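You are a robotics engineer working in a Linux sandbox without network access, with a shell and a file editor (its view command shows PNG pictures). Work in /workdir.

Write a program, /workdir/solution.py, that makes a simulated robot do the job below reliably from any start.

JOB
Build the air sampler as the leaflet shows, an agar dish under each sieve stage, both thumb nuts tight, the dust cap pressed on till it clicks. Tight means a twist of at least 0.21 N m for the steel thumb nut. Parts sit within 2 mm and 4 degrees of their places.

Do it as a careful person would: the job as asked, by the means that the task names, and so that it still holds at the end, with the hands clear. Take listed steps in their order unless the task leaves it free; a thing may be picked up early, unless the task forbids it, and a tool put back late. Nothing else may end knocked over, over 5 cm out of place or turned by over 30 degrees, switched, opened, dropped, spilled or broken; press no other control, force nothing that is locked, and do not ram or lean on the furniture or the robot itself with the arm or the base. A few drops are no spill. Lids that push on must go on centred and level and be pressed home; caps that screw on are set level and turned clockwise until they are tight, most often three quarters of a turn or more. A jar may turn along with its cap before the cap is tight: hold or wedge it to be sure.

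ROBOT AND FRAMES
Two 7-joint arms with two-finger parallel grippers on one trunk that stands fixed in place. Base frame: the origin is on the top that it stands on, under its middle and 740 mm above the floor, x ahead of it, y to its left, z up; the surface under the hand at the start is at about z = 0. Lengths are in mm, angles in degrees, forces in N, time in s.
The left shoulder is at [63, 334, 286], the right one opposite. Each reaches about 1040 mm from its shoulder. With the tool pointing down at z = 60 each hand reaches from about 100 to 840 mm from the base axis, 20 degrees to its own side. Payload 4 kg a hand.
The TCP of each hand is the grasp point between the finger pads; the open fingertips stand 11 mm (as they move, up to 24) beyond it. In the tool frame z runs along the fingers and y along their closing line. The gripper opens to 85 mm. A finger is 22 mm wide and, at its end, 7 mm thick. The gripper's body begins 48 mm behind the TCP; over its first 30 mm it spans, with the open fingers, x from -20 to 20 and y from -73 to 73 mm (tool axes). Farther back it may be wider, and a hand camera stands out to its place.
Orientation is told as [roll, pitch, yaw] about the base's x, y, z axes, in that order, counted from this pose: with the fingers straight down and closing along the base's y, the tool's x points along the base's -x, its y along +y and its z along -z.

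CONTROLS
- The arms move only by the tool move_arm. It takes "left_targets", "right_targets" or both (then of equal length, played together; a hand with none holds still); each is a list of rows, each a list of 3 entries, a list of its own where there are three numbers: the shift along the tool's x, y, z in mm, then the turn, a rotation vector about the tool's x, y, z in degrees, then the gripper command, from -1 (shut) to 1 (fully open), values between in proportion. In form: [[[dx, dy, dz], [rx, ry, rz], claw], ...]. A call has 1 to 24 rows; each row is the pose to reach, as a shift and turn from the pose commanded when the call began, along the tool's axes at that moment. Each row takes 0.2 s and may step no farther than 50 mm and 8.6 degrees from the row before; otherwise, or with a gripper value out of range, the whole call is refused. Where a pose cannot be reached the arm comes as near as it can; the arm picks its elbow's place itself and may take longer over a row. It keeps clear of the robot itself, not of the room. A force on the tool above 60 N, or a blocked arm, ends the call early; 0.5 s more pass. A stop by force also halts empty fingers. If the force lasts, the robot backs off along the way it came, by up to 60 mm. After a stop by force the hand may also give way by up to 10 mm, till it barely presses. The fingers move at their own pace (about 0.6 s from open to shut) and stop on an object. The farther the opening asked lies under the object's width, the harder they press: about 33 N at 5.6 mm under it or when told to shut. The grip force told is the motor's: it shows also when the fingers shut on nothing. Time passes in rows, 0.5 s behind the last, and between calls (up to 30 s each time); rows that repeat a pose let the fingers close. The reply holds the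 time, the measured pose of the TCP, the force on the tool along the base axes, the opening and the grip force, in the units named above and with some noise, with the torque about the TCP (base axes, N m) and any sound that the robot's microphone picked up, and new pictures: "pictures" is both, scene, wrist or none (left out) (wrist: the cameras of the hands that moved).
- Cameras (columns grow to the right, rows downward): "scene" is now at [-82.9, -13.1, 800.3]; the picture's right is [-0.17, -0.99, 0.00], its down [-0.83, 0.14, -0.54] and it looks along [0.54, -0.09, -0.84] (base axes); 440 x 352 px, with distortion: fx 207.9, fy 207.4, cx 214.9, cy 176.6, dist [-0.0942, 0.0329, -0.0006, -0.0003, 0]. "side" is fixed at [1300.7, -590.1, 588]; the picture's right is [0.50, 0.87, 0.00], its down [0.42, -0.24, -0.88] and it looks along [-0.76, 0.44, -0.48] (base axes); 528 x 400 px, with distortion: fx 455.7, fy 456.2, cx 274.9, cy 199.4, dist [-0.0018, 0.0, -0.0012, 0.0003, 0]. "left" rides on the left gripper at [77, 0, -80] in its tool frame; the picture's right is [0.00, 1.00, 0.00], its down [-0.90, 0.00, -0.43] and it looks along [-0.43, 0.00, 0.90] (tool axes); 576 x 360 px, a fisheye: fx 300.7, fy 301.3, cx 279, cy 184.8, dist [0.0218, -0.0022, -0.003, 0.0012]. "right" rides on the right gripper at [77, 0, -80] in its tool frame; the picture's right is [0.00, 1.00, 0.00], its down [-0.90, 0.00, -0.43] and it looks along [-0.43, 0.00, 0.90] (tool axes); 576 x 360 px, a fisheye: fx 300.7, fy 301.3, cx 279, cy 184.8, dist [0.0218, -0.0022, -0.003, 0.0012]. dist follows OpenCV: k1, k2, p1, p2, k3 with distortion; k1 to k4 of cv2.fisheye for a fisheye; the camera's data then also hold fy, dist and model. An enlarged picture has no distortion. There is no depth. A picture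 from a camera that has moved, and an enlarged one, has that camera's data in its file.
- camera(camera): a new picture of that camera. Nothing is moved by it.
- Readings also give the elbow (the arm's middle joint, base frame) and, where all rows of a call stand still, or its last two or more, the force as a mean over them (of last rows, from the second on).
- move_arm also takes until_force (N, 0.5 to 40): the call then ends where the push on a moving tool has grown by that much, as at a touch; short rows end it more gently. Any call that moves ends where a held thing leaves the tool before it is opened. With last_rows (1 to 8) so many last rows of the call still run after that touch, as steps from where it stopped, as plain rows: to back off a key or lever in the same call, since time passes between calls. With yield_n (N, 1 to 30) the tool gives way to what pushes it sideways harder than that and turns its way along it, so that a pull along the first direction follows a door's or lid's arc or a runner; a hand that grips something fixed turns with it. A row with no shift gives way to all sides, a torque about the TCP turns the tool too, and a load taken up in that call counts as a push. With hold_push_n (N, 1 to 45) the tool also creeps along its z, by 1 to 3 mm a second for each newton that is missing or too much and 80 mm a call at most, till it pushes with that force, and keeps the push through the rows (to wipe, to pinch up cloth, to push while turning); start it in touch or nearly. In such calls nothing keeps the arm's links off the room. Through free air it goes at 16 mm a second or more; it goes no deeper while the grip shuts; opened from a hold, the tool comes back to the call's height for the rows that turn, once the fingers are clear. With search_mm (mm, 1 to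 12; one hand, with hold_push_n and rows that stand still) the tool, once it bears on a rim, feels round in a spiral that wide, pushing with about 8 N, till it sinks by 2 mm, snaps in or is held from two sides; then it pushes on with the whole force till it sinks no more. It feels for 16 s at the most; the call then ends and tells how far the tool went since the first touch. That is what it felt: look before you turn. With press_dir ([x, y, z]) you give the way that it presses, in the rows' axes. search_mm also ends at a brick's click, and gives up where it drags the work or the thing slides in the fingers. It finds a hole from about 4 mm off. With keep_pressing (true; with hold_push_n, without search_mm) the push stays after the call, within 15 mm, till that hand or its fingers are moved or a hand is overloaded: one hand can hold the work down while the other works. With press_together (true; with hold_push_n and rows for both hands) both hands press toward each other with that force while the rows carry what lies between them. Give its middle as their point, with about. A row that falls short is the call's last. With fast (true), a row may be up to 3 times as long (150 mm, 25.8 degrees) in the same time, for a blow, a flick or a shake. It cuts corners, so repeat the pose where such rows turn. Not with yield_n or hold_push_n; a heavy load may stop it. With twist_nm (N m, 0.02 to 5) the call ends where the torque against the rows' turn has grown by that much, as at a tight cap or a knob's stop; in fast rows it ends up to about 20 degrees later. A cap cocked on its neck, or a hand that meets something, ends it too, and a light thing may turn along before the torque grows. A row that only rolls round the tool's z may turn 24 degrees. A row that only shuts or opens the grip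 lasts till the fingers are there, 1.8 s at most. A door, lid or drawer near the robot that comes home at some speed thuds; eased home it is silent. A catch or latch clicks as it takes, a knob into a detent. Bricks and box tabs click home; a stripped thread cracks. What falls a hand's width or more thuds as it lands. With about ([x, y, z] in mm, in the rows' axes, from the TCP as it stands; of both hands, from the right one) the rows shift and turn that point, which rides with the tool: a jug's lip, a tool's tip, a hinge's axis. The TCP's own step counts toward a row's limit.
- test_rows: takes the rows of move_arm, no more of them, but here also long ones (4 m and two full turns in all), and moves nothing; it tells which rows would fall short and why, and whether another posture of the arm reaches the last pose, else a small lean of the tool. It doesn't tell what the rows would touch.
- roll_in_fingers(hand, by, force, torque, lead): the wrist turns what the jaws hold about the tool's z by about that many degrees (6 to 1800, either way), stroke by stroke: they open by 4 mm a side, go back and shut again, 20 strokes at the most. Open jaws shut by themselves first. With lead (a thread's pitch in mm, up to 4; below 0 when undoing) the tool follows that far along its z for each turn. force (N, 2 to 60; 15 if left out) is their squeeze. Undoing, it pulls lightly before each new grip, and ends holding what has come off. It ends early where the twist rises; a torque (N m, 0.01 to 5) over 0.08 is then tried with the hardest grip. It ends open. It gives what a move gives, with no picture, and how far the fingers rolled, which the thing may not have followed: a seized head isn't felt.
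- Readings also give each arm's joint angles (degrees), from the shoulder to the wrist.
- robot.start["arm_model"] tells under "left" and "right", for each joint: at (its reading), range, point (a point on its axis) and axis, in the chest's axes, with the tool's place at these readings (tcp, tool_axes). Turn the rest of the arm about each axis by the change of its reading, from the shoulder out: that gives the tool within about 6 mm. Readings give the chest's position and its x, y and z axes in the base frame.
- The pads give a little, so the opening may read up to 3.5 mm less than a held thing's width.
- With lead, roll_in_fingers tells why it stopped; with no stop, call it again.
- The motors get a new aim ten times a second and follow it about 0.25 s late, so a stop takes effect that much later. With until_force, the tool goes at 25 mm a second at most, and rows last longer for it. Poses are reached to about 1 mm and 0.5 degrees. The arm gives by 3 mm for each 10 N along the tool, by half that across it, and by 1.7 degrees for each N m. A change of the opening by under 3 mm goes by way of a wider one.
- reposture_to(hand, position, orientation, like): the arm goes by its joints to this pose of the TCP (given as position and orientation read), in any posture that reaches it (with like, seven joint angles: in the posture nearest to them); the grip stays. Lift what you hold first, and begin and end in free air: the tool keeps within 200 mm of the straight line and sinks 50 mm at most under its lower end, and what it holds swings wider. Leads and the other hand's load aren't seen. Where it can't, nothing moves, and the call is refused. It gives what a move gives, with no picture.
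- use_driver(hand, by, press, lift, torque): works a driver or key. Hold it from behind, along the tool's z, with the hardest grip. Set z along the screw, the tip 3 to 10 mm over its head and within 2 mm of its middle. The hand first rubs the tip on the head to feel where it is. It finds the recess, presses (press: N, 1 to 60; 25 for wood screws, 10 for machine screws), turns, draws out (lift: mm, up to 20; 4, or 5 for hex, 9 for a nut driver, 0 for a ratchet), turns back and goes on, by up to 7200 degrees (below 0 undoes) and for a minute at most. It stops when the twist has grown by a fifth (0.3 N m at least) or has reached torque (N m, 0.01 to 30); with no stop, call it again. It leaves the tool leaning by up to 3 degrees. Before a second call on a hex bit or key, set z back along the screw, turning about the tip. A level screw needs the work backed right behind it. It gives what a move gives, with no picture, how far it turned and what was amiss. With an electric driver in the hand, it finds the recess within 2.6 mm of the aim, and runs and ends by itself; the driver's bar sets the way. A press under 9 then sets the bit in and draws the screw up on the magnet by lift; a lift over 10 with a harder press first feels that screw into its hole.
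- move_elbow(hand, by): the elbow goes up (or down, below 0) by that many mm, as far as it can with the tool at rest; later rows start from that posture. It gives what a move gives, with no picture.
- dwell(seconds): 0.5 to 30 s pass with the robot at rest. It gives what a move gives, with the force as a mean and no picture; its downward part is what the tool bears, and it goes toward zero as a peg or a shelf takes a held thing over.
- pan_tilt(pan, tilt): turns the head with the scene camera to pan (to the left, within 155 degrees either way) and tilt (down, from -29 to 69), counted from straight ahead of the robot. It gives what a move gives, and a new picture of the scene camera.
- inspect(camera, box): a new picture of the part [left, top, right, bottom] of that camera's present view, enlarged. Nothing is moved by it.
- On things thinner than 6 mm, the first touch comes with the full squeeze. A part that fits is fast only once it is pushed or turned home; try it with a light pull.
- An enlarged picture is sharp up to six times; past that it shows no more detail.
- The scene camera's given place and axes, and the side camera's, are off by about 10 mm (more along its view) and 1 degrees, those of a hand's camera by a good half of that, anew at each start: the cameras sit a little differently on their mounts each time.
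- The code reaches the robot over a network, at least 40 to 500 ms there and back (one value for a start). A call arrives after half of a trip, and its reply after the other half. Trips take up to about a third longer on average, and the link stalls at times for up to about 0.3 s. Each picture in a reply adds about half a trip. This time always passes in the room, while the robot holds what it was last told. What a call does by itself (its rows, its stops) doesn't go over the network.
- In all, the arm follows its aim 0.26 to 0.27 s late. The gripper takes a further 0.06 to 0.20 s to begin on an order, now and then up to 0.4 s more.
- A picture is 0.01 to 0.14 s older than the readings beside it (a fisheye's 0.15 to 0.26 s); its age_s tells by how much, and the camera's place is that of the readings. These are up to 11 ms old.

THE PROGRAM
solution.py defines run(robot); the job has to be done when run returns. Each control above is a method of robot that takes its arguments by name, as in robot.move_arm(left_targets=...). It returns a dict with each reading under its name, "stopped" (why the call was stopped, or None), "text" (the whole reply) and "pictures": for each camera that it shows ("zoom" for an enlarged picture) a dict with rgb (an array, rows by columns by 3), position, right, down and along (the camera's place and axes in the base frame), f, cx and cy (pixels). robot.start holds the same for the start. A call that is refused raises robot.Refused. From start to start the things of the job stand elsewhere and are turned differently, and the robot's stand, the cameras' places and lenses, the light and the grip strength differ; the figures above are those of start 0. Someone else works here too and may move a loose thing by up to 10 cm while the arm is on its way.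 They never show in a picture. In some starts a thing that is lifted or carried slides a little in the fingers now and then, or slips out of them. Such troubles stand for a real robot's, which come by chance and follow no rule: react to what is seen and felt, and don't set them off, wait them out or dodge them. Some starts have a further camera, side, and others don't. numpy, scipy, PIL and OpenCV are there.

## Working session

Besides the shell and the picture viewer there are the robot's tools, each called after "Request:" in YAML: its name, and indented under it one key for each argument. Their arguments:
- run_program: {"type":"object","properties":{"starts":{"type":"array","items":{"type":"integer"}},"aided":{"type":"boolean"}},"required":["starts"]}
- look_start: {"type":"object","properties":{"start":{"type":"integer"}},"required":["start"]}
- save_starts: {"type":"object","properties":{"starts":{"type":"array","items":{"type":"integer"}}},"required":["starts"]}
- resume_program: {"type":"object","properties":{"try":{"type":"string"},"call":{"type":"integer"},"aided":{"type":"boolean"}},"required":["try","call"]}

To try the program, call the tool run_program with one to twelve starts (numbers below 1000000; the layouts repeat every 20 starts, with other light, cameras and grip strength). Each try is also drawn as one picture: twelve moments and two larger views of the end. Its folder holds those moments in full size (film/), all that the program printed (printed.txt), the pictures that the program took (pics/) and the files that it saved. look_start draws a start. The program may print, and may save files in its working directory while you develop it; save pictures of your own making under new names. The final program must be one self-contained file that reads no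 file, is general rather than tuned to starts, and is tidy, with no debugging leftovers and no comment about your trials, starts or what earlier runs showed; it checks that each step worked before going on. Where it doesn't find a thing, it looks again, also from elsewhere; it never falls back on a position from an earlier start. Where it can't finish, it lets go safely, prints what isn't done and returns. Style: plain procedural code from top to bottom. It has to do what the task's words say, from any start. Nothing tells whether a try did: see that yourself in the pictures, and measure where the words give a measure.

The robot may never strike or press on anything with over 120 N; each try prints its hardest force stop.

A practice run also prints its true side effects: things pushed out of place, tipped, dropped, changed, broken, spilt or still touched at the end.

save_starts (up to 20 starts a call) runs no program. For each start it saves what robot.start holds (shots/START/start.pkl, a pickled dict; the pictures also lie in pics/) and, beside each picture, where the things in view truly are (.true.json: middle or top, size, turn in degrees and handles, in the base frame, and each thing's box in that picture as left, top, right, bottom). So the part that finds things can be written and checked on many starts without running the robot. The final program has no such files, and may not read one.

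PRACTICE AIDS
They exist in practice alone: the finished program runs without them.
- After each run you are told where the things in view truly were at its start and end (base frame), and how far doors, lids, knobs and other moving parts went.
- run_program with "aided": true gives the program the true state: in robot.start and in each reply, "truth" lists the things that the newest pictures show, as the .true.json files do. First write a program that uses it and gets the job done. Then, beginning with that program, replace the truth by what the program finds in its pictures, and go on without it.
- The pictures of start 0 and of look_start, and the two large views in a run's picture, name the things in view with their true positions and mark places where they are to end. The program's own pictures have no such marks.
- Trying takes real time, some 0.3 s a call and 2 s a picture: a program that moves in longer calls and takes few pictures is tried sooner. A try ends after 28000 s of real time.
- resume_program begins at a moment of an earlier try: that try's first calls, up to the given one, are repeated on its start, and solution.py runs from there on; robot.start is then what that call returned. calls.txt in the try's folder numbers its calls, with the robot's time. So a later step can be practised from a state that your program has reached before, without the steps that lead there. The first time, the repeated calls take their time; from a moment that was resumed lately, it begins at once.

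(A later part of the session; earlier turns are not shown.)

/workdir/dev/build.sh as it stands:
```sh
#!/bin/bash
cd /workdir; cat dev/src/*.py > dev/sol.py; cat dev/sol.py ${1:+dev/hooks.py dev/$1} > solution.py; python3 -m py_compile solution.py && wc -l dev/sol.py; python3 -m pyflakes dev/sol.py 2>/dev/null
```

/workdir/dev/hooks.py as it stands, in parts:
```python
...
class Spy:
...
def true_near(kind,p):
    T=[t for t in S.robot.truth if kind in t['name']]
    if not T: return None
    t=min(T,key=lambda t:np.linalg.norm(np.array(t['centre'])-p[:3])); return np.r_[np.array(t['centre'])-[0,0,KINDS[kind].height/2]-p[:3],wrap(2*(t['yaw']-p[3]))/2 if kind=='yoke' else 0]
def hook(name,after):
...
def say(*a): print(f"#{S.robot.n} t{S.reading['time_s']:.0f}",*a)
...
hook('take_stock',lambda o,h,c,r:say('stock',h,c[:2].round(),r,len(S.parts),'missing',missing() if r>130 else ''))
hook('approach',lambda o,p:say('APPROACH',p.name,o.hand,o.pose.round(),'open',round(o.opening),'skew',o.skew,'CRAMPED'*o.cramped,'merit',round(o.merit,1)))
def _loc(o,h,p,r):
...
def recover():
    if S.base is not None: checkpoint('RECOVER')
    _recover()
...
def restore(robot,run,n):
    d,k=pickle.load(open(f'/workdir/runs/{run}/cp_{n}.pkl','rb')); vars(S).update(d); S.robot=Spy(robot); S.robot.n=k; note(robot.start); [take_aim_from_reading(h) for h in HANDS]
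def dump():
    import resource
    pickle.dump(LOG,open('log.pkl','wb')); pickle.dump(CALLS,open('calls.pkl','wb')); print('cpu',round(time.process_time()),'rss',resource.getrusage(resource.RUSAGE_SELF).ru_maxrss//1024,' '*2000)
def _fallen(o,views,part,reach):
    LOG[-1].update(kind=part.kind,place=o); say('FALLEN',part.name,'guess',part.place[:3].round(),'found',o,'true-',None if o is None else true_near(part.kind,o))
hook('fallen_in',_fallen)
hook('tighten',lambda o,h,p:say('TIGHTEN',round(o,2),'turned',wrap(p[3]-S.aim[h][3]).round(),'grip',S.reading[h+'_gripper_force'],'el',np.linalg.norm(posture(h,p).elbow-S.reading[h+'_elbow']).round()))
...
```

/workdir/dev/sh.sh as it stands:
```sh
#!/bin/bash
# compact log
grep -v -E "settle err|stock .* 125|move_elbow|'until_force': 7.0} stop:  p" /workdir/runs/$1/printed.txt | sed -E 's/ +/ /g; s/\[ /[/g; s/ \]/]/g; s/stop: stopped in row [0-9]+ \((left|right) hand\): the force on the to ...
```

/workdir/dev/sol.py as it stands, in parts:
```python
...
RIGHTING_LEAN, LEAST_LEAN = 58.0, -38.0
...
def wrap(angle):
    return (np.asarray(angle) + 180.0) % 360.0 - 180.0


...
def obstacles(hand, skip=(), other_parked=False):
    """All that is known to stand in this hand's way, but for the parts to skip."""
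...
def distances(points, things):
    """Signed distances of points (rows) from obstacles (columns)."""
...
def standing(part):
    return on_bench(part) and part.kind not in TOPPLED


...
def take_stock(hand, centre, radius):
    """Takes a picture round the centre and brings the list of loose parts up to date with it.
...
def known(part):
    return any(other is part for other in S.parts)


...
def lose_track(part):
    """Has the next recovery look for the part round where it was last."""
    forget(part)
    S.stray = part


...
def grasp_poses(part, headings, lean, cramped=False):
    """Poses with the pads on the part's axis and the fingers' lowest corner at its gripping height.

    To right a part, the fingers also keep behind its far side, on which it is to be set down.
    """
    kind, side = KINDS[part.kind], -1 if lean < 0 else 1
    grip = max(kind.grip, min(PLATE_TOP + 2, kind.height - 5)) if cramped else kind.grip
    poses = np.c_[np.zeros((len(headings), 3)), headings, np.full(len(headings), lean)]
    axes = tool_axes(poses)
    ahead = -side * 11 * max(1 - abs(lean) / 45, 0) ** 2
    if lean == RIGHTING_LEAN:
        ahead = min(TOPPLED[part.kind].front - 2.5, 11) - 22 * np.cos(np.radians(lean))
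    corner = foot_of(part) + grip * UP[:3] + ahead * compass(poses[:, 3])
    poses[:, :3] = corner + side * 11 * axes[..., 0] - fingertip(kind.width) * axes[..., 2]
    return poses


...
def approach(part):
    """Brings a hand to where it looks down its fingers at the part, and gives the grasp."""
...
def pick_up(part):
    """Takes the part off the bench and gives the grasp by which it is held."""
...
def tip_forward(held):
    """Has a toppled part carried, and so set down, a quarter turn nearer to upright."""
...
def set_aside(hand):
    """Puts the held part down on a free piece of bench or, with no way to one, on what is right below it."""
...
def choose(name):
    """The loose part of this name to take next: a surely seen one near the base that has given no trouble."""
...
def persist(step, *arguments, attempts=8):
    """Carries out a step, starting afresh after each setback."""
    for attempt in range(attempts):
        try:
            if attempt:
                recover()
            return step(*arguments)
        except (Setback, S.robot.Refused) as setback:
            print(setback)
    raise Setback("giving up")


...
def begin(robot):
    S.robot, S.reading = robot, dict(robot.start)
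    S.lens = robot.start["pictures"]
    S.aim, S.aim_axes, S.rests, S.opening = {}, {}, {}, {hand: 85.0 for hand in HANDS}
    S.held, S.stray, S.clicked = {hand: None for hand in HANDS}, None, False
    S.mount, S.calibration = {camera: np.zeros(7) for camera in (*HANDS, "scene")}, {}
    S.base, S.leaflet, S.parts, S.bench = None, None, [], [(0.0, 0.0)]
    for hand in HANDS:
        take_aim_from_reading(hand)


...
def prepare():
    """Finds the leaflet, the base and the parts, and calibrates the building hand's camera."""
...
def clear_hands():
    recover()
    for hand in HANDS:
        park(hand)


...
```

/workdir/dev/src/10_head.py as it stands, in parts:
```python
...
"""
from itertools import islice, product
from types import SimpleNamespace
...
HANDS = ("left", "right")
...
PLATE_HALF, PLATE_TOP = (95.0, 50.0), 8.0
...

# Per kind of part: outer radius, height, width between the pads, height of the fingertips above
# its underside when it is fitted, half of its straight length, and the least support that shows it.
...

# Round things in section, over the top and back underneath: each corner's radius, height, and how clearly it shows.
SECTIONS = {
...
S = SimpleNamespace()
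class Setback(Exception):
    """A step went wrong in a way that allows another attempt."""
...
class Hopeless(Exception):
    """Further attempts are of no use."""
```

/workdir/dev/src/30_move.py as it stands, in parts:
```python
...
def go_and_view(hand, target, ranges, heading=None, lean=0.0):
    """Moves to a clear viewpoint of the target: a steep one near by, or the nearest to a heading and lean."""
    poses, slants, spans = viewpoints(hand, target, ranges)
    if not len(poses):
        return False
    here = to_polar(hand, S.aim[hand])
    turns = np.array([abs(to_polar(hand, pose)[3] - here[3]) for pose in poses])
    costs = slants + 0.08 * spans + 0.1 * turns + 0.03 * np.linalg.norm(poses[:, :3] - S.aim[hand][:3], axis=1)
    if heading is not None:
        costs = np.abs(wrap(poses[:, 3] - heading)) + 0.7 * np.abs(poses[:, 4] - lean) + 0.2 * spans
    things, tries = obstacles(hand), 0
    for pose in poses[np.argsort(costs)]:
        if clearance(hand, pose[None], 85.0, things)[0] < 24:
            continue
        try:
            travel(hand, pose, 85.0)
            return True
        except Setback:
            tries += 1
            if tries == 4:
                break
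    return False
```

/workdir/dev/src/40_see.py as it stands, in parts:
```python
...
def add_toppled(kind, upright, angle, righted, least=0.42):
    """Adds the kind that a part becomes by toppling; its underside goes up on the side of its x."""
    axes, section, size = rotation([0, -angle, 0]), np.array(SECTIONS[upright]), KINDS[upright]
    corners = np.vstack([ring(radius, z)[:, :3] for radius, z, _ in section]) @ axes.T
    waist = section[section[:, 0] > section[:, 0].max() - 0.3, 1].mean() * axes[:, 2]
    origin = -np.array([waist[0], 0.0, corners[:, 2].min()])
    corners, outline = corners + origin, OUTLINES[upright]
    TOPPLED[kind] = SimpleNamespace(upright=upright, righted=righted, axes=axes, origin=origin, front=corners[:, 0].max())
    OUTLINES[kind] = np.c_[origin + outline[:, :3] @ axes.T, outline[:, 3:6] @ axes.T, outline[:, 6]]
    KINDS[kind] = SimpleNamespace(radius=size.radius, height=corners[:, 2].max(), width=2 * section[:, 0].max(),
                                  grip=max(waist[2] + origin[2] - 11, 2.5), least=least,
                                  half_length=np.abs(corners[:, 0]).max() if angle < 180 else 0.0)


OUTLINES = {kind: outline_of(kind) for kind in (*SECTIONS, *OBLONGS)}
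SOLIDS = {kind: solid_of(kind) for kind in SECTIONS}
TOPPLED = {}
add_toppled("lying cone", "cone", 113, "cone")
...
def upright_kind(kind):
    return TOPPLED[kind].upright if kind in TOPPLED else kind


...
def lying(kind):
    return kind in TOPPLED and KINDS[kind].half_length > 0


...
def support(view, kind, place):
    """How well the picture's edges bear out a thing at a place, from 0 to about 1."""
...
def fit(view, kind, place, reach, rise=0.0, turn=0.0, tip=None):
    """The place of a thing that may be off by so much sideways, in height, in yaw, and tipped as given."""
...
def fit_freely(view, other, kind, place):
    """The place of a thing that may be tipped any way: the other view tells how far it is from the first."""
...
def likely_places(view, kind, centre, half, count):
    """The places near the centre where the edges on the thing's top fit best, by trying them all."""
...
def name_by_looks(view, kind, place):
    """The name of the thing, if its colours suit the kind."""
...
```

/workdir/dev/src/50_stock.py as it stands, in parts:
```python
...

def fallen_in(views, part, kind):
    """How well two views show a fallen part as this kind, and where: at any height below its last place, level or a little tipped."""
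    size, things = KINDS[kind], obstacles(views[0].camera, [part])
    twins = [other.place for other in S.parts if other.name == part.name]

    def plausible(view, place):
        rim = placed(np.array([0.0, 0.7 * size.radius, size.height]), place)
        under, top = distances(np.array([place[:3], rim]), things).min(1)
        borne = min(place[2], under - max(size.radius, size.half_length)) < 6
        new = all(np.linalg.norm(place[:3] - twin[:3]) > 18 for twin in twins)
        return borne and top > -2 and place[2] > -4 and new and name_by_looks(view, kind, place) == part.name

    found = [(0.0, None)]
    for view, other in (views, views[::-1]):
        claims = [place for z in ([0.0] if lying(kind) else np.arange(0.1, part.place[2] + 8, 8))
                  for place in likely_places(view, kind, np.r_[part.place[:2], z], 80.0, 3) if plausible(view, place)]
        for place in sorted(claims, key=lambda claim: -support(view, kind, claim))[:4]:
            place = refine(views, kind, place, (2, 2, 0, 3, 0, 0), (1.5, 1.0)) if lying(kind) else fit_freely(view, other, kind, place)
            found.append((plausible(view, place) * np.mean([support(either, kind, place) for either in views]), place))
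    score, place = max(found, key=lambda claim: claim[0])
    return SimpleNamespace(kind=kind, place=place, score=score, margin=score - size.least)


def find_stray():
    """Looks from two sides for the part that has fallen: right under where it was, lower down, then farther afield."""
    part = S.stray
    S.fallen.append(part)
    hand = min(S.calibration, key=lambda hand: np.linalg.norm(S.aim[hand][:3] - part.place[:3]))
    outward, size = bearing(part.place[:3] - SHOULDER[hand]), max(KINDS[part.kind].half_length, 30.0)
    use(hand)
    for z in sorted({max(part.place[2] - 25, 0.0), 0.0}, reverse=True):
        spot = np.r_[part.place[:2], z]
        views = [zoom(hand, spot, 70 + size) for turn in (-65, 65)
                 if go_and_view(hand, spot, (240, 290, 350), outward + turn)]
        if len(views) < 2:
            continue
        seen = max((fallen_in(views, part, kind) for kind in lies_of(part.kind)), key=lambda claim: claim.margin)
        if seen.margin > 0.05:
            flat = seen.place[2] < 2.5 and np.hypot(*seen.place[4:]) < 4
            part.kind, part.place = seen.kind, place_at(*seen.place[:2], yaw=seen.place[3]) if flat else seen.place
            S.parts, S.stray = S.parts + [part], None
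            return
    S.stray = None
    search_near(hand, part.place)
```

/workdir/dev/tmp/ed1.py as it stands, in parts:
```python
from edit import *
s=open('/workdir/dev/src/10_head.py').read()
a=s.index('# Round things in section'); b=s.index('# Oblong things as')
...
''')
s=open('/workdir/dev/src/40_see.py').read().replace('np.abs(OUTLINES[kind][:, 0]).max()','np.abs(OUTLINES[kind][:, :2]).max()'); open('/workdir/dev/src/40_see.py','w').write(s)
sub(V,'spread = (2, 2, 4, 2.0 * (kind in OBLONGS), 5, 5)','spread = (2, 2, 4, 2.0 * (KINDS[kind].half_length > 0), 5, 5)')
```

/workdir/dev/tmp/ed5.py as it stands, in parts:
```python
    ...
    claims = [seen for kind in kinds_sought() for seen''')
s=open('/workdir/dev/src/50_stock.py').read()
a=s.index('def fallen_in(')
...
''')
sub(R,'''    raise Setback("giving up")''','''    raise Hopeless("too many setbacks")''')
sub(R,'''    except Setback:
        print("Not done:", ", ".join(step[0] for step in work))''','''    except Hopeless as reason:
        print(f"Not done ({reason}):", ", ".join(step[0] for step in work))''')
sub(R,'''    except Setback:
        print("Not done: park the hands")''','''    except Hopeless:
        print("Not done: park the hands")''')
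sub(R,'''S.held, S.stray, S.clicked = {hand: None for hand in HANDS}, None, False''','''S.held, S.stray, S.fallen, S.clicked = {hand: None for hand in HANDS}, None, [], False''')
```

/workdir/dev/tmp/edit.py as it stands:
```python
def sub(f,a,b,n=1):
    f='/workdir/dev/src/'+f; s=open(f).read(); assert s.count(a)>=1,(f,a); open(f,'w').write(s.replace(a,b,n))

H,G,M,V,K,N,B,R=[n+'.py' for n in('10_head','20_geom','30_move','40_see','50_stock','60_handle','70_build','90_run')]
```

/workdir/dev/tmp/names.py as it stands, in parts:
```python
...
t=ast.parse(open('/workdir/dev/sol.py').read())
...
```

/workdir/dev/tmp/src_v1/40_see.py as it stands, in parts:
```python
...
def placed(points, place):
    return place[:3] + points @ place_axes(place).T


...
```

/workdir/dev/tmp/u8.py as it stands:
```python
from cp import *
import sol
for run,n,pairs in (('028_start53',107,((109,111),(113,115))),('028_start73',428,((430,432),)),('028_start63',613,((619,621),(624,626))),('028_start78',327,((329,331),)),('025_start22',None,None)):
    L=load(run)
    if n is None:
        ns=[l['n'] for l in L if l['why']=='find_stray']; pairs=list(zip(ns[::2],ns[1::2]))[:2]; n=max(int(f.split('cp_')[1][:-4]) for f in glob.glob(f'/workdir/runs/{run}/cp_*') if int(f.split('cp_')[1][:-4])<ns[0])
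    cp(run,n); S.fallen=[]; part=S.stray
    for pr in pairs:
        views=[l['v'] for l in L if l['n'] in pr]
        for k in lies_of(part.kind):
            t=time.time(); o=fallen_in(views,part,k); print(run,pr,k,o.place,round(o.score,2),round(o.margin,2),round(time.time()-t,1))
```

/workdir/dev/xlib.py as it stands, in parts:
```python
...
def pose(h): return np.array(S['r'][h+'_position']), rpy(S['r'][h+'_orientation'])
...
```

```bash
cd /workdir/dev; cat > tmp/ed6.py <<'E'
from edit import *
sub(B,'''    raise Setback("giving up")''','''    raise Hopeless("too many setbacks")''')
sub(R,'''    except Setback:
        print("Not done:", ", ".join(step[0] for step in work))''','''    except Hopeless as reason:
        print(f"Not done ({reason}):", ", ".join(step[0] for step in work))''')
sub(R,'''    except Setback:
        print("Not done: park the hands")''','''    except Hopeless:
        print("Not done: park the hands")''')
sub(R,'''S.held, S.stray, S.clicked = {hand: None for hand in HANDS}, None, False''','''S.held, S.stray, S.fallen, S.clicked = {hand: None for hand in HANDS}, None, [], False''')
s=open('/workdir/dev/src/10_head.py').read()
a=s.index('# Per kind of part'); b=s.index('# Round things in section')
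s=s[:a]+'''# Per kind of part: outer radius, height, width between the pads, the fingertips' height above its underside
# as a rule and in a cramped spot, half of its straight length, and the least support that shows it.
Kind = namedtuple("Kind", "radius height width grip high_grip half_length least")
KINDS = {
    "dish": Kind(17.5, 13.0, 35.0, 6.5, 8.0, 0.0, 0.55),
    "stage": Kind(27.0, 26.0, 54.0, 4.0, 10.0, 0.0, 0.42),
    "cone": Kind(27.0, 56.0, 16.0, 33.0, 33.0, 0.0, 0.45),
    "yoke": Kind(17.0, 10.0, 34.0, 1.8, 5.0, 82.0, 0.45),
    "nut": Kind(14.0, 15.0, 28.0, 3.0, 10.0, 0.0, 0.55),
    "cap": Kind(12.0, 16.0, 23.5, 3.0, 10.0, 0.0, 0.5),
}

'''+s[b:]
s=s.replace('from itertools import','from collections import namedtuple\nfrom itertools import')
open('/workdir/dev/src/10_head.py','w').write(s)
s=open('/workdir/dev/src/40_see.py').read()
a=s.index('    KINDS[kind] = SimpleNamespace('); b=s.index('\n\nOUTLINES = ')
s=s[:a]+'''    middle, half_length = waist[2] + origin[2], np.abs(corners[:, 0]).max() if angle < 180 else 0.0
    KINDS[kind] = Kind(size.radius, corners[:, 2].max(), 2 * section[:, 0].max(), max(middle - 11, 2.5),
                       max(middle - 5, min(middle + 1, 10.0)), half_length, least)
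'''+s[b:]
open('/workdir/dev/src/40_see.py','w').write(s)
sub(N,'''    grip = max(kind.grip, min(PLATE_TOP + 2, kind.height - 5)) if cramped else kind.grip
''','''    grip = kind.high_grip if cramped else kind.grip
''')
s=open('/workdir/dev/src/50_stock.py').read()
a=s.index('def fallen_in('); b=s.index('def find_stray')
s=s[:a]+'''def fallen_in(views, part, kind):
    """How well two views show a fallen part as this kind, and where: flat on the bench, or resting on something."""
    size, things = KINDS[kind], obstacles(views[0].camera, [part])
    twins = [other.place for other in S.parts if other.name == part.name]

    def plausible(view, place):
        rim = placed(np.array([0.0, 0.7 * size.radius, size.height]), place)
        under, top = distances(np.array([place[:3], rim]), things).min(1)
        borne = place[2] == 0 or place[2] > -2 and under < max(size.radius, size.half_length) + 6
        new = all(np.linalg.norm(place[:3] - twin[:3]) > 18 for twin in twins)
        return borne and top > -2 and new and name_by_looks(view, kind, place) == part.name

    found = [(0.0, None)]
    for view, other in (views, views[::-1]):
        claims = [place for z in np.arange(0.0, 1 if lying(kind) else part.place[2] + 8, 8)
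                  for place in likely_places(view, kind, np.r_[part.place[:2], z], 80.0, 3) if plausible(view, place)]
        for claim in sorted(claims, key=lambda place: -support(view, kind, place))[:4]:
            if claim[2] == 0:
                flat = [fit(either, kind, claim, 2.0, turn=2.0 * (size.half_length > 0)) for either in views]
                found.append((np.mean([support(either, kind, place) for either, place in zip(views, flat)]), np.mean(flat, 0)))
            if not lying(kind):
                place = fit_freely(view, other, kind, claim)
                found.append((plausible(view, place) * np.mean([support(either, kind, place) for either in views]) - 0.02, place))
    score, place = max(found, key=lambda claim: claim[0])
    return SimpleNamespace(kind=kind, place=place, score=score, margin=score - size.least)


'''+s[b:]
open('/workdir/dev/src/50_stock.py','w').write(s)
sub(K,'if seen.margin > 0.05:','if seen.margin > 0.03:')
E
python3 tmp/ed6.py && python3 - <<'E'
s=open('/workdir/dev/hooks.py').read()
a=s.index('def _fallen'); b=s.index("hook('fallen_in'")
s=s[:a]+'''def _fallen(o,views,part,kind):
    say('FALLEN',part.name,'guess',part.place[:3].round(),kind,'found',o.place,'score',round(o.score,2),'margin',round(o.margin,2),'true-',None if o.place is None else true_near(kind,o.place))
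'''+s[b:]
s=s.replace("T=[t for t in S.robot.truth if kind in t['name']]","T=[t for t in S.robot.truth if upright_kind(kind) in t['name']]")
s=s.replace("wrap(2*(t['yaw']-p[3]))/2 if kind=='yoke' else 0]","wrap(2*(t['yaw']-p[3]))/2 if kind=='yoke' else t.get('tilt',0)]")
s=s.replace("say('APPROACH',p.name,","say('APPROACH',p.name,p.kind*(p.kind in TOPPLED),")
s=s.replace("vars(S).update(d); S.robot=Spy","S.fallen=[]; vars(S).update(d); S.robot=Spy")
open('/workdir/dev/hooks.py','w').write(s)
E
./build.sh t_5.py; python3 tmp/names.py; sed -i "s/('028_start53',107,((109,111),(113,115))),//; s/('028_start78',327,((329,331),)),/('028_start63',123,((129,131),)),('028_start63',258,((264,266),)),('028_start77',None,None),/" tmp/u8.py; time timeout 500 python3 tmp/u8.py
```

```text
1914 dev/sol.py
undefined set()
unused {'run'}
028_start73 (430, 432) nut [305.29 -22.15   0.     0.     0.     0.  ] 0.57 0.02 6.5
028_start73 (430, 432) lying nut [306.36 -25.34   0.   268.65   0.     0.  ] 0.26 -0.16 2.5
028_start73 (430, 432) upturned nut [304.99 -21.51   0.     0.     0.     0.  ] 0.6 0.1 6.6
028_start63 (619, 621) cap None 0.0 -0.5 3.0
028_start63 (619, 621) lying cap [611.96 -85.71   0.    25.74   0.     0.  ] 0.45 0.03 4.5
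028_start63 (619, 621) upturned cap [610.14 -86.79   0.     0.     0.     0.  ] 0.78 0.28 2.8
028_start63 (624, 626) cap None 0.0 -0.5 3.1
028_start63 (624, 626) lying cap [612.64 -86.62   0.   170.36   0.     0.  ] 0.34 -0.08 6.3
028_start63 (624, 626) upturned cap [610.39 -86.66   0.     0.     0.     0.  ] 0.77 0.27 2.4
028_start63 (129, 131) stage [ 300.92 -340.63    0.      0.      0.      0.  ] 0.69 0.27 3.4
028_start63 (129, 131) lying stage [ 313.2  -352.52    0.    322.09    0.      0.  ] 0.2 -0.22 6.5
028_start63 (129, 131) upturned stage [ 302.82 -341.      0.      0.      0.      0.  ] 0.49 0.03 3.3
028_start63 (264, 266) stage [ 585.59 -343.73    0.      0.      0.      0.  ] 0.72 0.3 5.9
028_start63 (264, 266) lying stage [ 588.95 -339.36    0.     58.33    0.      0.  ] 0.19 -0.23 6.6
028_start63 (264, 266) upturned stage [ 585.8  -343.83    0.      0.      0.      0.  ] 0.62 0.16 3.1
028_start77 (92, 94) dish [632.5  -65.68   0.     0.     0.     0.  ] 0.73 0.18 4.0
028_start77 (92, 94) lying dish [631.31 -65.63   0.   126.2    0.     0.  ] 0.22 -0.2 2.3
028_start77 (92, 94) upturned dish None 0.0 -0.58 1.6
028_start77 (257, 259) dish None 0.0 -0.55 2.7
028_start77 (257, 259) lying dish None 0.0 -0.42 0.0
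028_start77 (257, 259) upturned dish None 0.0 -0.58 1.6
025_start22 (113, 115) nut [ 299.08 -172.98    0.      0.      0.      0.  ] 0.06 -0.49 6.1
025_start22 (113, 115) lying nut [ 322.86 -148.74    0.     61.59    0.      0.  ] 0.02 -0.4 1.9
025_start22 (113, 115) upturned nut [ 302.69 -214.41   22.68    0.     -4.87   -9.99] 0.57 0.07 7.8
025_start22 (117, 119) nut [ 305.33 -212.37   23.14    0.      2.11  -19.61] 0.53 -0.02 4.7
025_start22 (117, 119) lying nut [ 344.35 -166.56    0.     72.8     0.      0.  ] 0.01 -0.41 0.9
025_start22 (117, 119) upturned nut [ 302.66 -214.12   23.23    0.     -4.62   -9.88] 0.54 0.04 7.7
real	2m7.784s
user	2m33.563s
sys	0m6.173s
```

```bash
cd /workdir/dev; cat t_9.py; cat > t_10.py <<'E'
RUN,AT,NAME='028_start53',107,'blue'
def run(robot):
    try:
        restore(robot,RUN,AT)
        try:
            recover(); persist(fetch_and_fit,NAME,attempts=4)
        except (Setback,Hopeless) as e: print('FAILED',e)
        clear_hands()
    except Exception: traceback.print_exc(file=__import__('sys').stdout)
    say('END'); dump()
E
cat >> hooks.py <<'E'
hook('tip_forward',lambda o,h:say('TIP',h.part.kind,h.origin))
hook('release',lambda o,h,z:S.parts[-1].place[2]<1 and say('RELEASED',S.parts[-1].kind,S.parts[-1].place[:4],S.aim[h].round()))
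E
./build.sh t_10.py; sed -n 104,109p ../runs/028_start53/calls.txt | cut -c1-150
```

```text
def run(robot):
    try:
        restore(robot,'018_start39',361); hand=S.builder
        rod=rod_places()[0]; G=23.5
        low = SimpleNamespace(kind="nut", place=place_at(*rod[:2], NUT_Z + 1.5))
        pose, opening = grasp_poses(low, [bearing(rod - SHOULDER[hand]) + 75], 0)[0], 39.
        travel(hand, pose + 30 * UP, opening); settle(hand, pose + 22 * UP, 0.8); feel_along(hand, pose, 7.0, 3.0)
        def yaw():
            S.robot.camera(camera=hand); T=[t for t in S.robot.truth if 'nut' in t['name']]
            if not T: return None
            t=min(T,key=lambda t:np.linalg.norm(np.array(t['centre'])[:2]-rod[:2])); return t['yaw']
        for k in range(20):
            set_fingers(hand,G)
            seated=follow(hand, turned_clockwise(pose, np.linspace(0, 150, 21)), twist_nm=0.10)["stopped"]
            set_fingers(hand,opening); glide(hand,pose)
            if seated: break
        say('X seated',k,yaw())
        for k in range(4):
            set_fingers(hand,G); r=follow(hand,turned_clockwise(pose,np.linspace(0,150,21))); say('X free',yaw(),r[hand+'_gripper_force']); set_fingers(hand,opening); glide(hand,pose)
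        plain=tool_axes
        for dz,roll,lean in ((0,0,0),(-3,0,0),(7,0,0),(0,0,10),(0,2.5,0),(0,5,0),(5,5,0)):
            globals()['tool_axes']=lambda p: plain(p)@rotation([roll,0,0])
            p=pose+dz*UP+[0,0,0,0,lean]
            def at(a):
                q=turned_clockwise(p,a); ax=tool_axes(q); c=np.r_[rod[:2],186.]; d=(c[2]-q[2])/ax[2,2]; q[:2]=c[:2]-d*ax[:2,2]; return q
            glide(hand,at(0.)); set_fingers(hand,G); L=[]; X=[]
            for a in np.arange(3,63,3.):
                r=follow(hand,[at(a)]); L.append(r[hand+'_torque'][2]); X.append(np.hypot(*r[hand+'_torque'][:2]))
            say('X steps',dz,roll,lean,'mean',np.mean(L).round(3),np.array(L),'xy',np.mean(X).round(2),np.std(X).round(2),r[hand+'_gripper_force'],yaw()); set_fingers(hand,opening); glide(hand,at(0.))
    except Exception: traceback.print_exc(file=__import__('sys').stdout)
    say('END'); dump()
1914 dev/sol.py
104 340.6 s move_arm
105 342.1 s move_arm
106 343.8 s move_arm
107 348.0 s move_arm
108 351.6 s move_arm
109 351.7 s inspect
```

Request:
resume_program:
  try: "028_start53"
  call: 107
  aided: true

```text
start 53: the program ran to its end; ended at 461 s after 35 calls; force stops 0; side effects: none; picture: runs/029_start53/film.png
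truly, at the start (base frame, mm): agar dish middle [133.0, -5.0, 7.0], turned -137.0 degrees; blue sieve stage middle [319.0, -345.0, 13.0], turned -151.0 degrees; agar dish middle [305.0, -180.0, 7.0], turned -125.0 degrees; green sieve stage middle [101.0, -209.0, 13.0], turned -143.0 degrees; agar dish middle [183.0, 260.0, 7.0], turned 158.0 degrees; yellow sieve stage middle [143.0, -567.0, 13.0], turned -42.0 degrees; agar dish middle [168.0, 343.0, 7.0], turned 118.0 degrees; orange sieve stage middle [164.0, -353.0, 13.0], turned 145.0 degrees; agar dish middle [173.0, 68.0, 7.0], turned 153.0 degrees; red sieve stage middle [243.0, -467.0, 13.0], turned 147.0 degrees; inlet cone middle [390.0, -148.0, 28.0], turned -104.0 degrees; black yoke middle [40.0, 162.0, 5.0], turned 69.0 degrees; steel thumb nut middle [339.0, -76.0, 8.0], turned -154.0 degrees; steel thumb nut middle [274.0, -73.0, 8.0], turned -43.0 degrees; white dust cap middle [320.0, 80.0, 8.0], turned -62.0 degrees
truly, at the end (base frame, mm): agar dish middle [133.0, -5.0, 7.0], turned -137.0 degrees; blue sieve stage middle [184.0, -150.0, 43.0], turned -153.0 degrees; agar dish middle [186.0, -150.0, 37.0], turned -154.0 degrees; green sieve stage middle [101.0, -209.0, 13.0], turned -143.0 degrees; agar dish middle [183.0, 260.0, 7.0], turned 158.0 degrees; yellow sieve stage middle [143.0, -567.0, 13.0], turned -42.0 degrees; agar dish middle [168.0, 343.0, 7.0], turned 118.0 degrees; orange sieve stage middle [164.0, -353.0, 13.0], turned 145.0 degrees; agar dish middle [173.0, 68.0, 7.0], turned 153.0 degrees; red sieve stage middle [243.0, -467.0, 13.0], turned 147.0 degrees; inlet cone middle [390.0, -148.0, 28.0], turned -104.0 degrees; black yoke middle [40.0, 162.0, 5.0], turned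 69.0 degrees; steel thumb nut middle [339.0, -76.0, 8.0], turned -154.0 degrees; steel thumb nut middle [274.0, -73.0, 8.0], turned -43.0 degrees; white dust cap middle [320.0, 80.0, 8.0], turned -62.0 degrees
  -0.1 ]
   #137 t449.5 move_arm {'until_force': np.float64(8.520000000000001)} stop: stopped in row 21 (left hand): the force on the tool changed by as much as  p [184.3, -150.0, 54.0] F [0.1, 0.9, -0.1] T [-0.03, -0.01, 0.0] w 53.1 
#137 t450 lowered True off [-0.14 -0.35 -0.1 ] seat [ 185.4  -149.63   30.  ]
#140 t453 locate blue True [ 184.98 -149.61   30.    -49.5 ] sup 0.64 true- [-0.98 -0.39  0.    0.  ]
#140 t453 CHECKPOINT blue
#140 t453 CHECKPOINT RECOVER
#142 t461 END
cpu 46 rss 339
```

```bash
cd /workdir/dev; ./sh.sh 029_start53 200
```

```text
#107 t346 CHECKPOINT RECOVER
#111 t354 FALLEN blue guess [320. -344. 159.] stage found [338.09 -336.04 0. 0. 0. 0.] score 0.74 margin 0.32 true- [-0.09 -0.96 0. 0.]
#111 t354 FALLEN blue guess [320. -344. 159.] lying stage found [339.02 -346.05 0. 87.16 0. 0.] score 0.21 margin -0.21 true- [-1.02 9.05 -13.69 0.]
#111 t354 FALLEN blue guess [320. -344. 159.] upturned stage found [338.03 -335.98 0. 0. 0. 0.] score 0.67 margin 0.21 true- [-0.03 -1.02 -0. 0.]
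#112 t386 APPROACH blue left [338. -337. 26. 290. 8.] open 70 skew 0 merit 40.8
#115 t393 locate blue True [338.51 -336.38 0. 0.] sup 0.73 true- [-0.51 -0.62 0. 0.]
#119 t401 picked [-4.3 0. 25.15] w 54.0 f 21.9
 #122 t413.3 {'uf': 3.0} STOP [24.5, -125.3, 25.4] F [-0.1, -0.5, 0.1] T [-0.02, 0.03, 0.02] w 54.0 
#124 t416 RELEASED stage [24.93 -124.67 0. -124.51] [25. -126. 64. 236. 8.]
#125 t420 APPROACH blue left [25. -125. 24. 270. 0.] open 70 skew 0 merit 21.8
#128 t426 locate blue True [25.4 -124.03 0. 0.] sup 0.67 true- [-0.4 -0.97 0. 0.]
#132 t434 picked [-0.43 0. 24.1] w 53.1 f 21.7
#134 t439 load [0.61 -0.74 24.1] up [-0.1 0.1] sup 0.6 true- [-0.83 0.26 0.3 0.]
 #137 t449.5 {'uf': np.float64(8.520000000000001)} STOP [184.3, -150.0, 54.0] F [0.1, 0.9, -0.1] T [-0.03, -0.01, 0.0] w 53.1 
#137 t450 lowered True off [-0.14 -0.35 -0.1] seat [185.4 -149.63 30.]
#140 t453 locate blue True [184.98 -149.61 30. -49.5] sup 0.64 true- [-0.98 -0.39 0. 0.]
#140 t453 CHECKPOINT blue
#140 t453 CHECKPOINT RECOVER
#142 t461 END
cpu 46 rss 339 
```

```bash
cd /workdir/dev; cat > t_11.py <<'E'
def truth_of(part):
    S.robot.camera(camera='scene'); T=[t for t in S.robot.truth if upright_kind(part.kind) in t['name']]
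    t=min(T,key=lambda t:np.linalg.norm(np.array(t['centre'])-part.place[:3])) if T else None
    return t and (t['centre'],t.get('tilt'))
def topple(name,turns):
    global locate
    part=choose(name); real=part.kind; seeing=locate
    approach(part); take_stock(min(HANDS,key=lambda h:np.linalg.norm(S.aim[h][:3]-part.place[:3])),part.place,125)
    part.kind='upturned '+('stage' if real=='cone' else real); locate=lambda *a:True
    try:
        for _ in range(6):
            grasp=pick_up(part)
            if grasp.pose[4]==RIGHTING_LEAN: tip_forward(S.held[grasp.hand]); turns-=1
            set_aside(grasp.hand)
            if not turns: break
    finally: locate=seeing; part.kind=real
    say('TOPPLED',name,truth_of(part)); lose_track(part); return part
def stand_up(part):
    if not known(part): part=choose(part.name)
    for _ in range(7):
        level=standing(part); grasp=pick_up(part)
        if grasp.pose[4]==RIGHTING_LEAN: tip_forward(S.held[grasp.hand])
        set_aside(grasp.hand)
        if level: say('STANDS',part.name,truth_of(part)); return
def run(robot):
    try:
        begin(Spy(robot)); prepare()
        for name,turns in (('nut',2),('blue',2),('cap',2),('dish',2),('cone',1),('cap',1),('nut',1)):
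            try:
                part=topple(name,turns); recover(); persist(stand_up,part,attempts=3)
            except (Setback,Hopeless) as e: print('FAILED',name,e); recover()
    except Exception: traceback.print_exc(file=__import__('sys').stdout)
    say('END'); dump()
E
./build.sh t_11.py
```

```text
1914 dev/sol.py
```

Request:
run_program:
  starts: [81,82]
  aided: true

```text
start 81: the program ran to its end; ended at 1161 s after 380 calls; force stops 0; side effects: none; picture: runs/030_start81/film.png
truly, at the start (base frame, mm): agar dish middle [363.0, 75.0, 7.0], turned -43.0 degrees; blue sieve stage middle [320.0, -4.0, 13.0], turned -147.0 degrees; agar dish middle [267.0, 181.0, 7.0], turned 97.0 degrees; green sieve stage middle [56.0, 211.0, 13.0], turned 31.0 degrees; agar dish middle [225.0, 380.0, 7.0], turned 91.0 degrees; yellow sieve stage middle [237.0, -330.0, 13.0], turned -53.0 degrees; agar dish middle [208.0, 479.0, 7.0], turned 54.0 degrees; orange sieve stage middle [343.0, -232.0, 13.0], turned -94.0 degrees; agar dish middle [365.0, 401.0, 7.0], turned 85.0 degrees; red sieve stage middle [157.0, -238.0, 13.0], turned -29.0 degrees; inlet cone middle [299.0, 373.0, 28.0], turned -180.0 degrees; black yoke middle [127.0, -89.0, 5.0], turned 152.0 degrees; steel thumb nut middle [106.0, 96.0, 8.0], turned 73.0 degrees; steel thumb nut middle [284.0, 79.0, 8.0], turned -21.0 degrees; white dust cap middle [139.0, 206.0, 8.0], turned -135.0 degrees
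truly, at the end (base frame, mm): agar dish middle [363.0, 75.0, 7.0], turned -43.0 degrees; blue sieve stage middle [350.0, -25.0, 13.0], turned -162.0 degrees; agar dish middle [300.0, 175.0, 7.0], turned 162.0 degrees; green sieve stage middle [56.0, 211.0, 13.0], turned 31.0 degrees; agar dish middle [225.0, 380.0, 7.0], turned 91.0 degrees; yellow sieve stage middle [237.0, -330.0, 13.0], turned -53.0 degrees; agar dish middle [208.0, 479.0, 7.0], turned 54.0 degrees; orange sieve stage middle [343.0, -232.0, 13.0], turned -94.0 degrees; agar dish middle [365.0, 401.0, 7.0], turned 85.0 degrees; red sieve stage middle [157.0, -238.0, 13.0], turned -29.0 degrees; inlet cone middle [176.0, 227.0, 28.0], turned -19.0 degrees; black yoke middle [127.0, -89.0, 5.0], turned 152.0 degrees; steel thumb nut middle [21.0, 125.0, 8.0], turned 73.0 degrees; steel thumb nut middle [284.0, 79.0, 8.0], turned -21.0 degrees; white dust cap middle [24.0, 126.0, 23.0], turned 161.0 degrees; sampler leaflet middle [-199.0, -12.0, 133.0], turned 80.0 degrees
, in approach
    for grasp in islice(grasp_choices(part), 9):
                 ~~~~~~^^^^^^^^^^^^^^^^^^^^^^^^
  File "solution.py", line 1450, in grasp_choices
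    yield from grasps(hand, part, lean, skew, cramped)[:3]
               ~~~~~~^^^^^^^^^^^^^^^^^^^^^^^^^^^^^^^^^
  File "solution.py", line 1417, in grasps
    kind, things = KINDS[part.kind], obstacles(hand, [part], other_parked=True)
                   ~~~~~^^^^^^^^^^^
KeyError: 'upturned upturned cap'
#380 t1161 END
cpu 312 rss 444

start 82: the program ran to its end; ended at 921 s after 283 calls; force stops 0; side effects: none; picture: runs/030_start82/film.png
truly, at the start (base frame, mm): agar dish middle [577.0, -356.0, 7.0], turned -169.0 degrees; blue sieve stage middle [297.0, -212.0, 13.0], turned -157.0 degrees; agar dish middle [991.0, -329.0, 7.0], turned 67.0 degrees; green sieve stage middle [450.0, -315.0, 13.0], turned 81.0 degrees; agar dish middle [524.0, -276.0, 7.0], turned 162.0 degrees; yellow sieve stage middle [176.0, -348.0, 13.0], turned 31.0 degrees; agar dish middle [663.0, -90.0, 7.0], turned -171.0 degrees; orange sieve stage middle [175.0, -112.0, 13.0], turned -167.0 degrees; agar dish middle [845.0, -359.0, 7.0], turned 159.0 degrees; red sieve stage middle [521.0, -108.0, 13.0], turned -118.0 degrees; inlet cone middle [695.0, -193.0, 28.0], turned -114.0 degrees; black yoke middle [866.0, 5.0, 5.0], turned -177.0 degrees; steel thumb nut middle [790.0, -255.0, 8.0], turned -59.0 degrees; steel thumb nut middle [648.0, -354.0, 8.0], turned 134.0 degrees; white dust cap middle [699.0, -358.0, 8.0], turned 24.0 degrees; sampler leaflet middle [521.0, 155.0, 133.0], turned -14.0 degrees
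truly, at the end (base frame, mm): agar dish middle [577.0, -356.0, 7.0], turned -169.0 degrees; blue sieve stage middle [350.0, 0.0, 13.0], turned -139.0 degrees; agar dish middle [991.0, -329.0, 7.0], turned 67.0 degrees; green sieve stage middle [450.0, -315.0, 13.0], turned 81.0 degrees; agar dish middle [526.0, -274.0, 7.0], turned 162.0 degrees; yellow sieve stage middle [176.0, -348.0, 13.0], turned 31.0 degrees; agar dish middle [663.0, -90.0, 7.0], turned -171.0 degrees; orange sieve stage middle [175.0, -112.0, 13.0], turned -167.0 degrees; agar dish middle [845.0, -359.0, 7.0], turned 159.0 degrees; red sieve stage middle [521.0, -108.0, 13.0], turned -118.0 degrees; inlet cone middle [696.0, -193.0, 28.0], turned -115.0 degrees; black yoke middle [866.0, 5.0, 5.0], turned -177.0 degrees; steel thumb nut middle [251.0, 26.0, 8.0], turned -10.0 degrees; steel thumb nut middle [674.0, -344.0, 14.0], turned -153.0 degrees; white dust cap middle [424.0, -76.0, 8.0], turned -132.0 degrees; sampler leaflet middle [521.0, 155.0, 133.0], turned -14.0 degrees
ntil_force': 7.0} stop:  p [791.3, -255.6, 28.0] F [0.1, -0.3, -0.1] T [-0.01, 0.0, 0.02] w 44.4 
#278 t908 picked [-4.75  0.   27.1 ] w 27.7 f 38.5
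   #280 t916.8 move_arm {'until_force': 3.0} stop: stopped in row 11 (right hand): the force on the tool changed by as much as p [251.5, 26.9, 27.0] F [-0.7, 0.1, 1.2] T [0.0, 0.0, 0.05] w 27.2 
#282 t920 RELEASED nut [251.01  26.     0.    61.9 ] [251.  26.  65.  62.   8.]
#283 t920 STANDS nut ([251.0, 26.0, 8.0], 0)
#283 t920 END
cpu 295 rss 426
```

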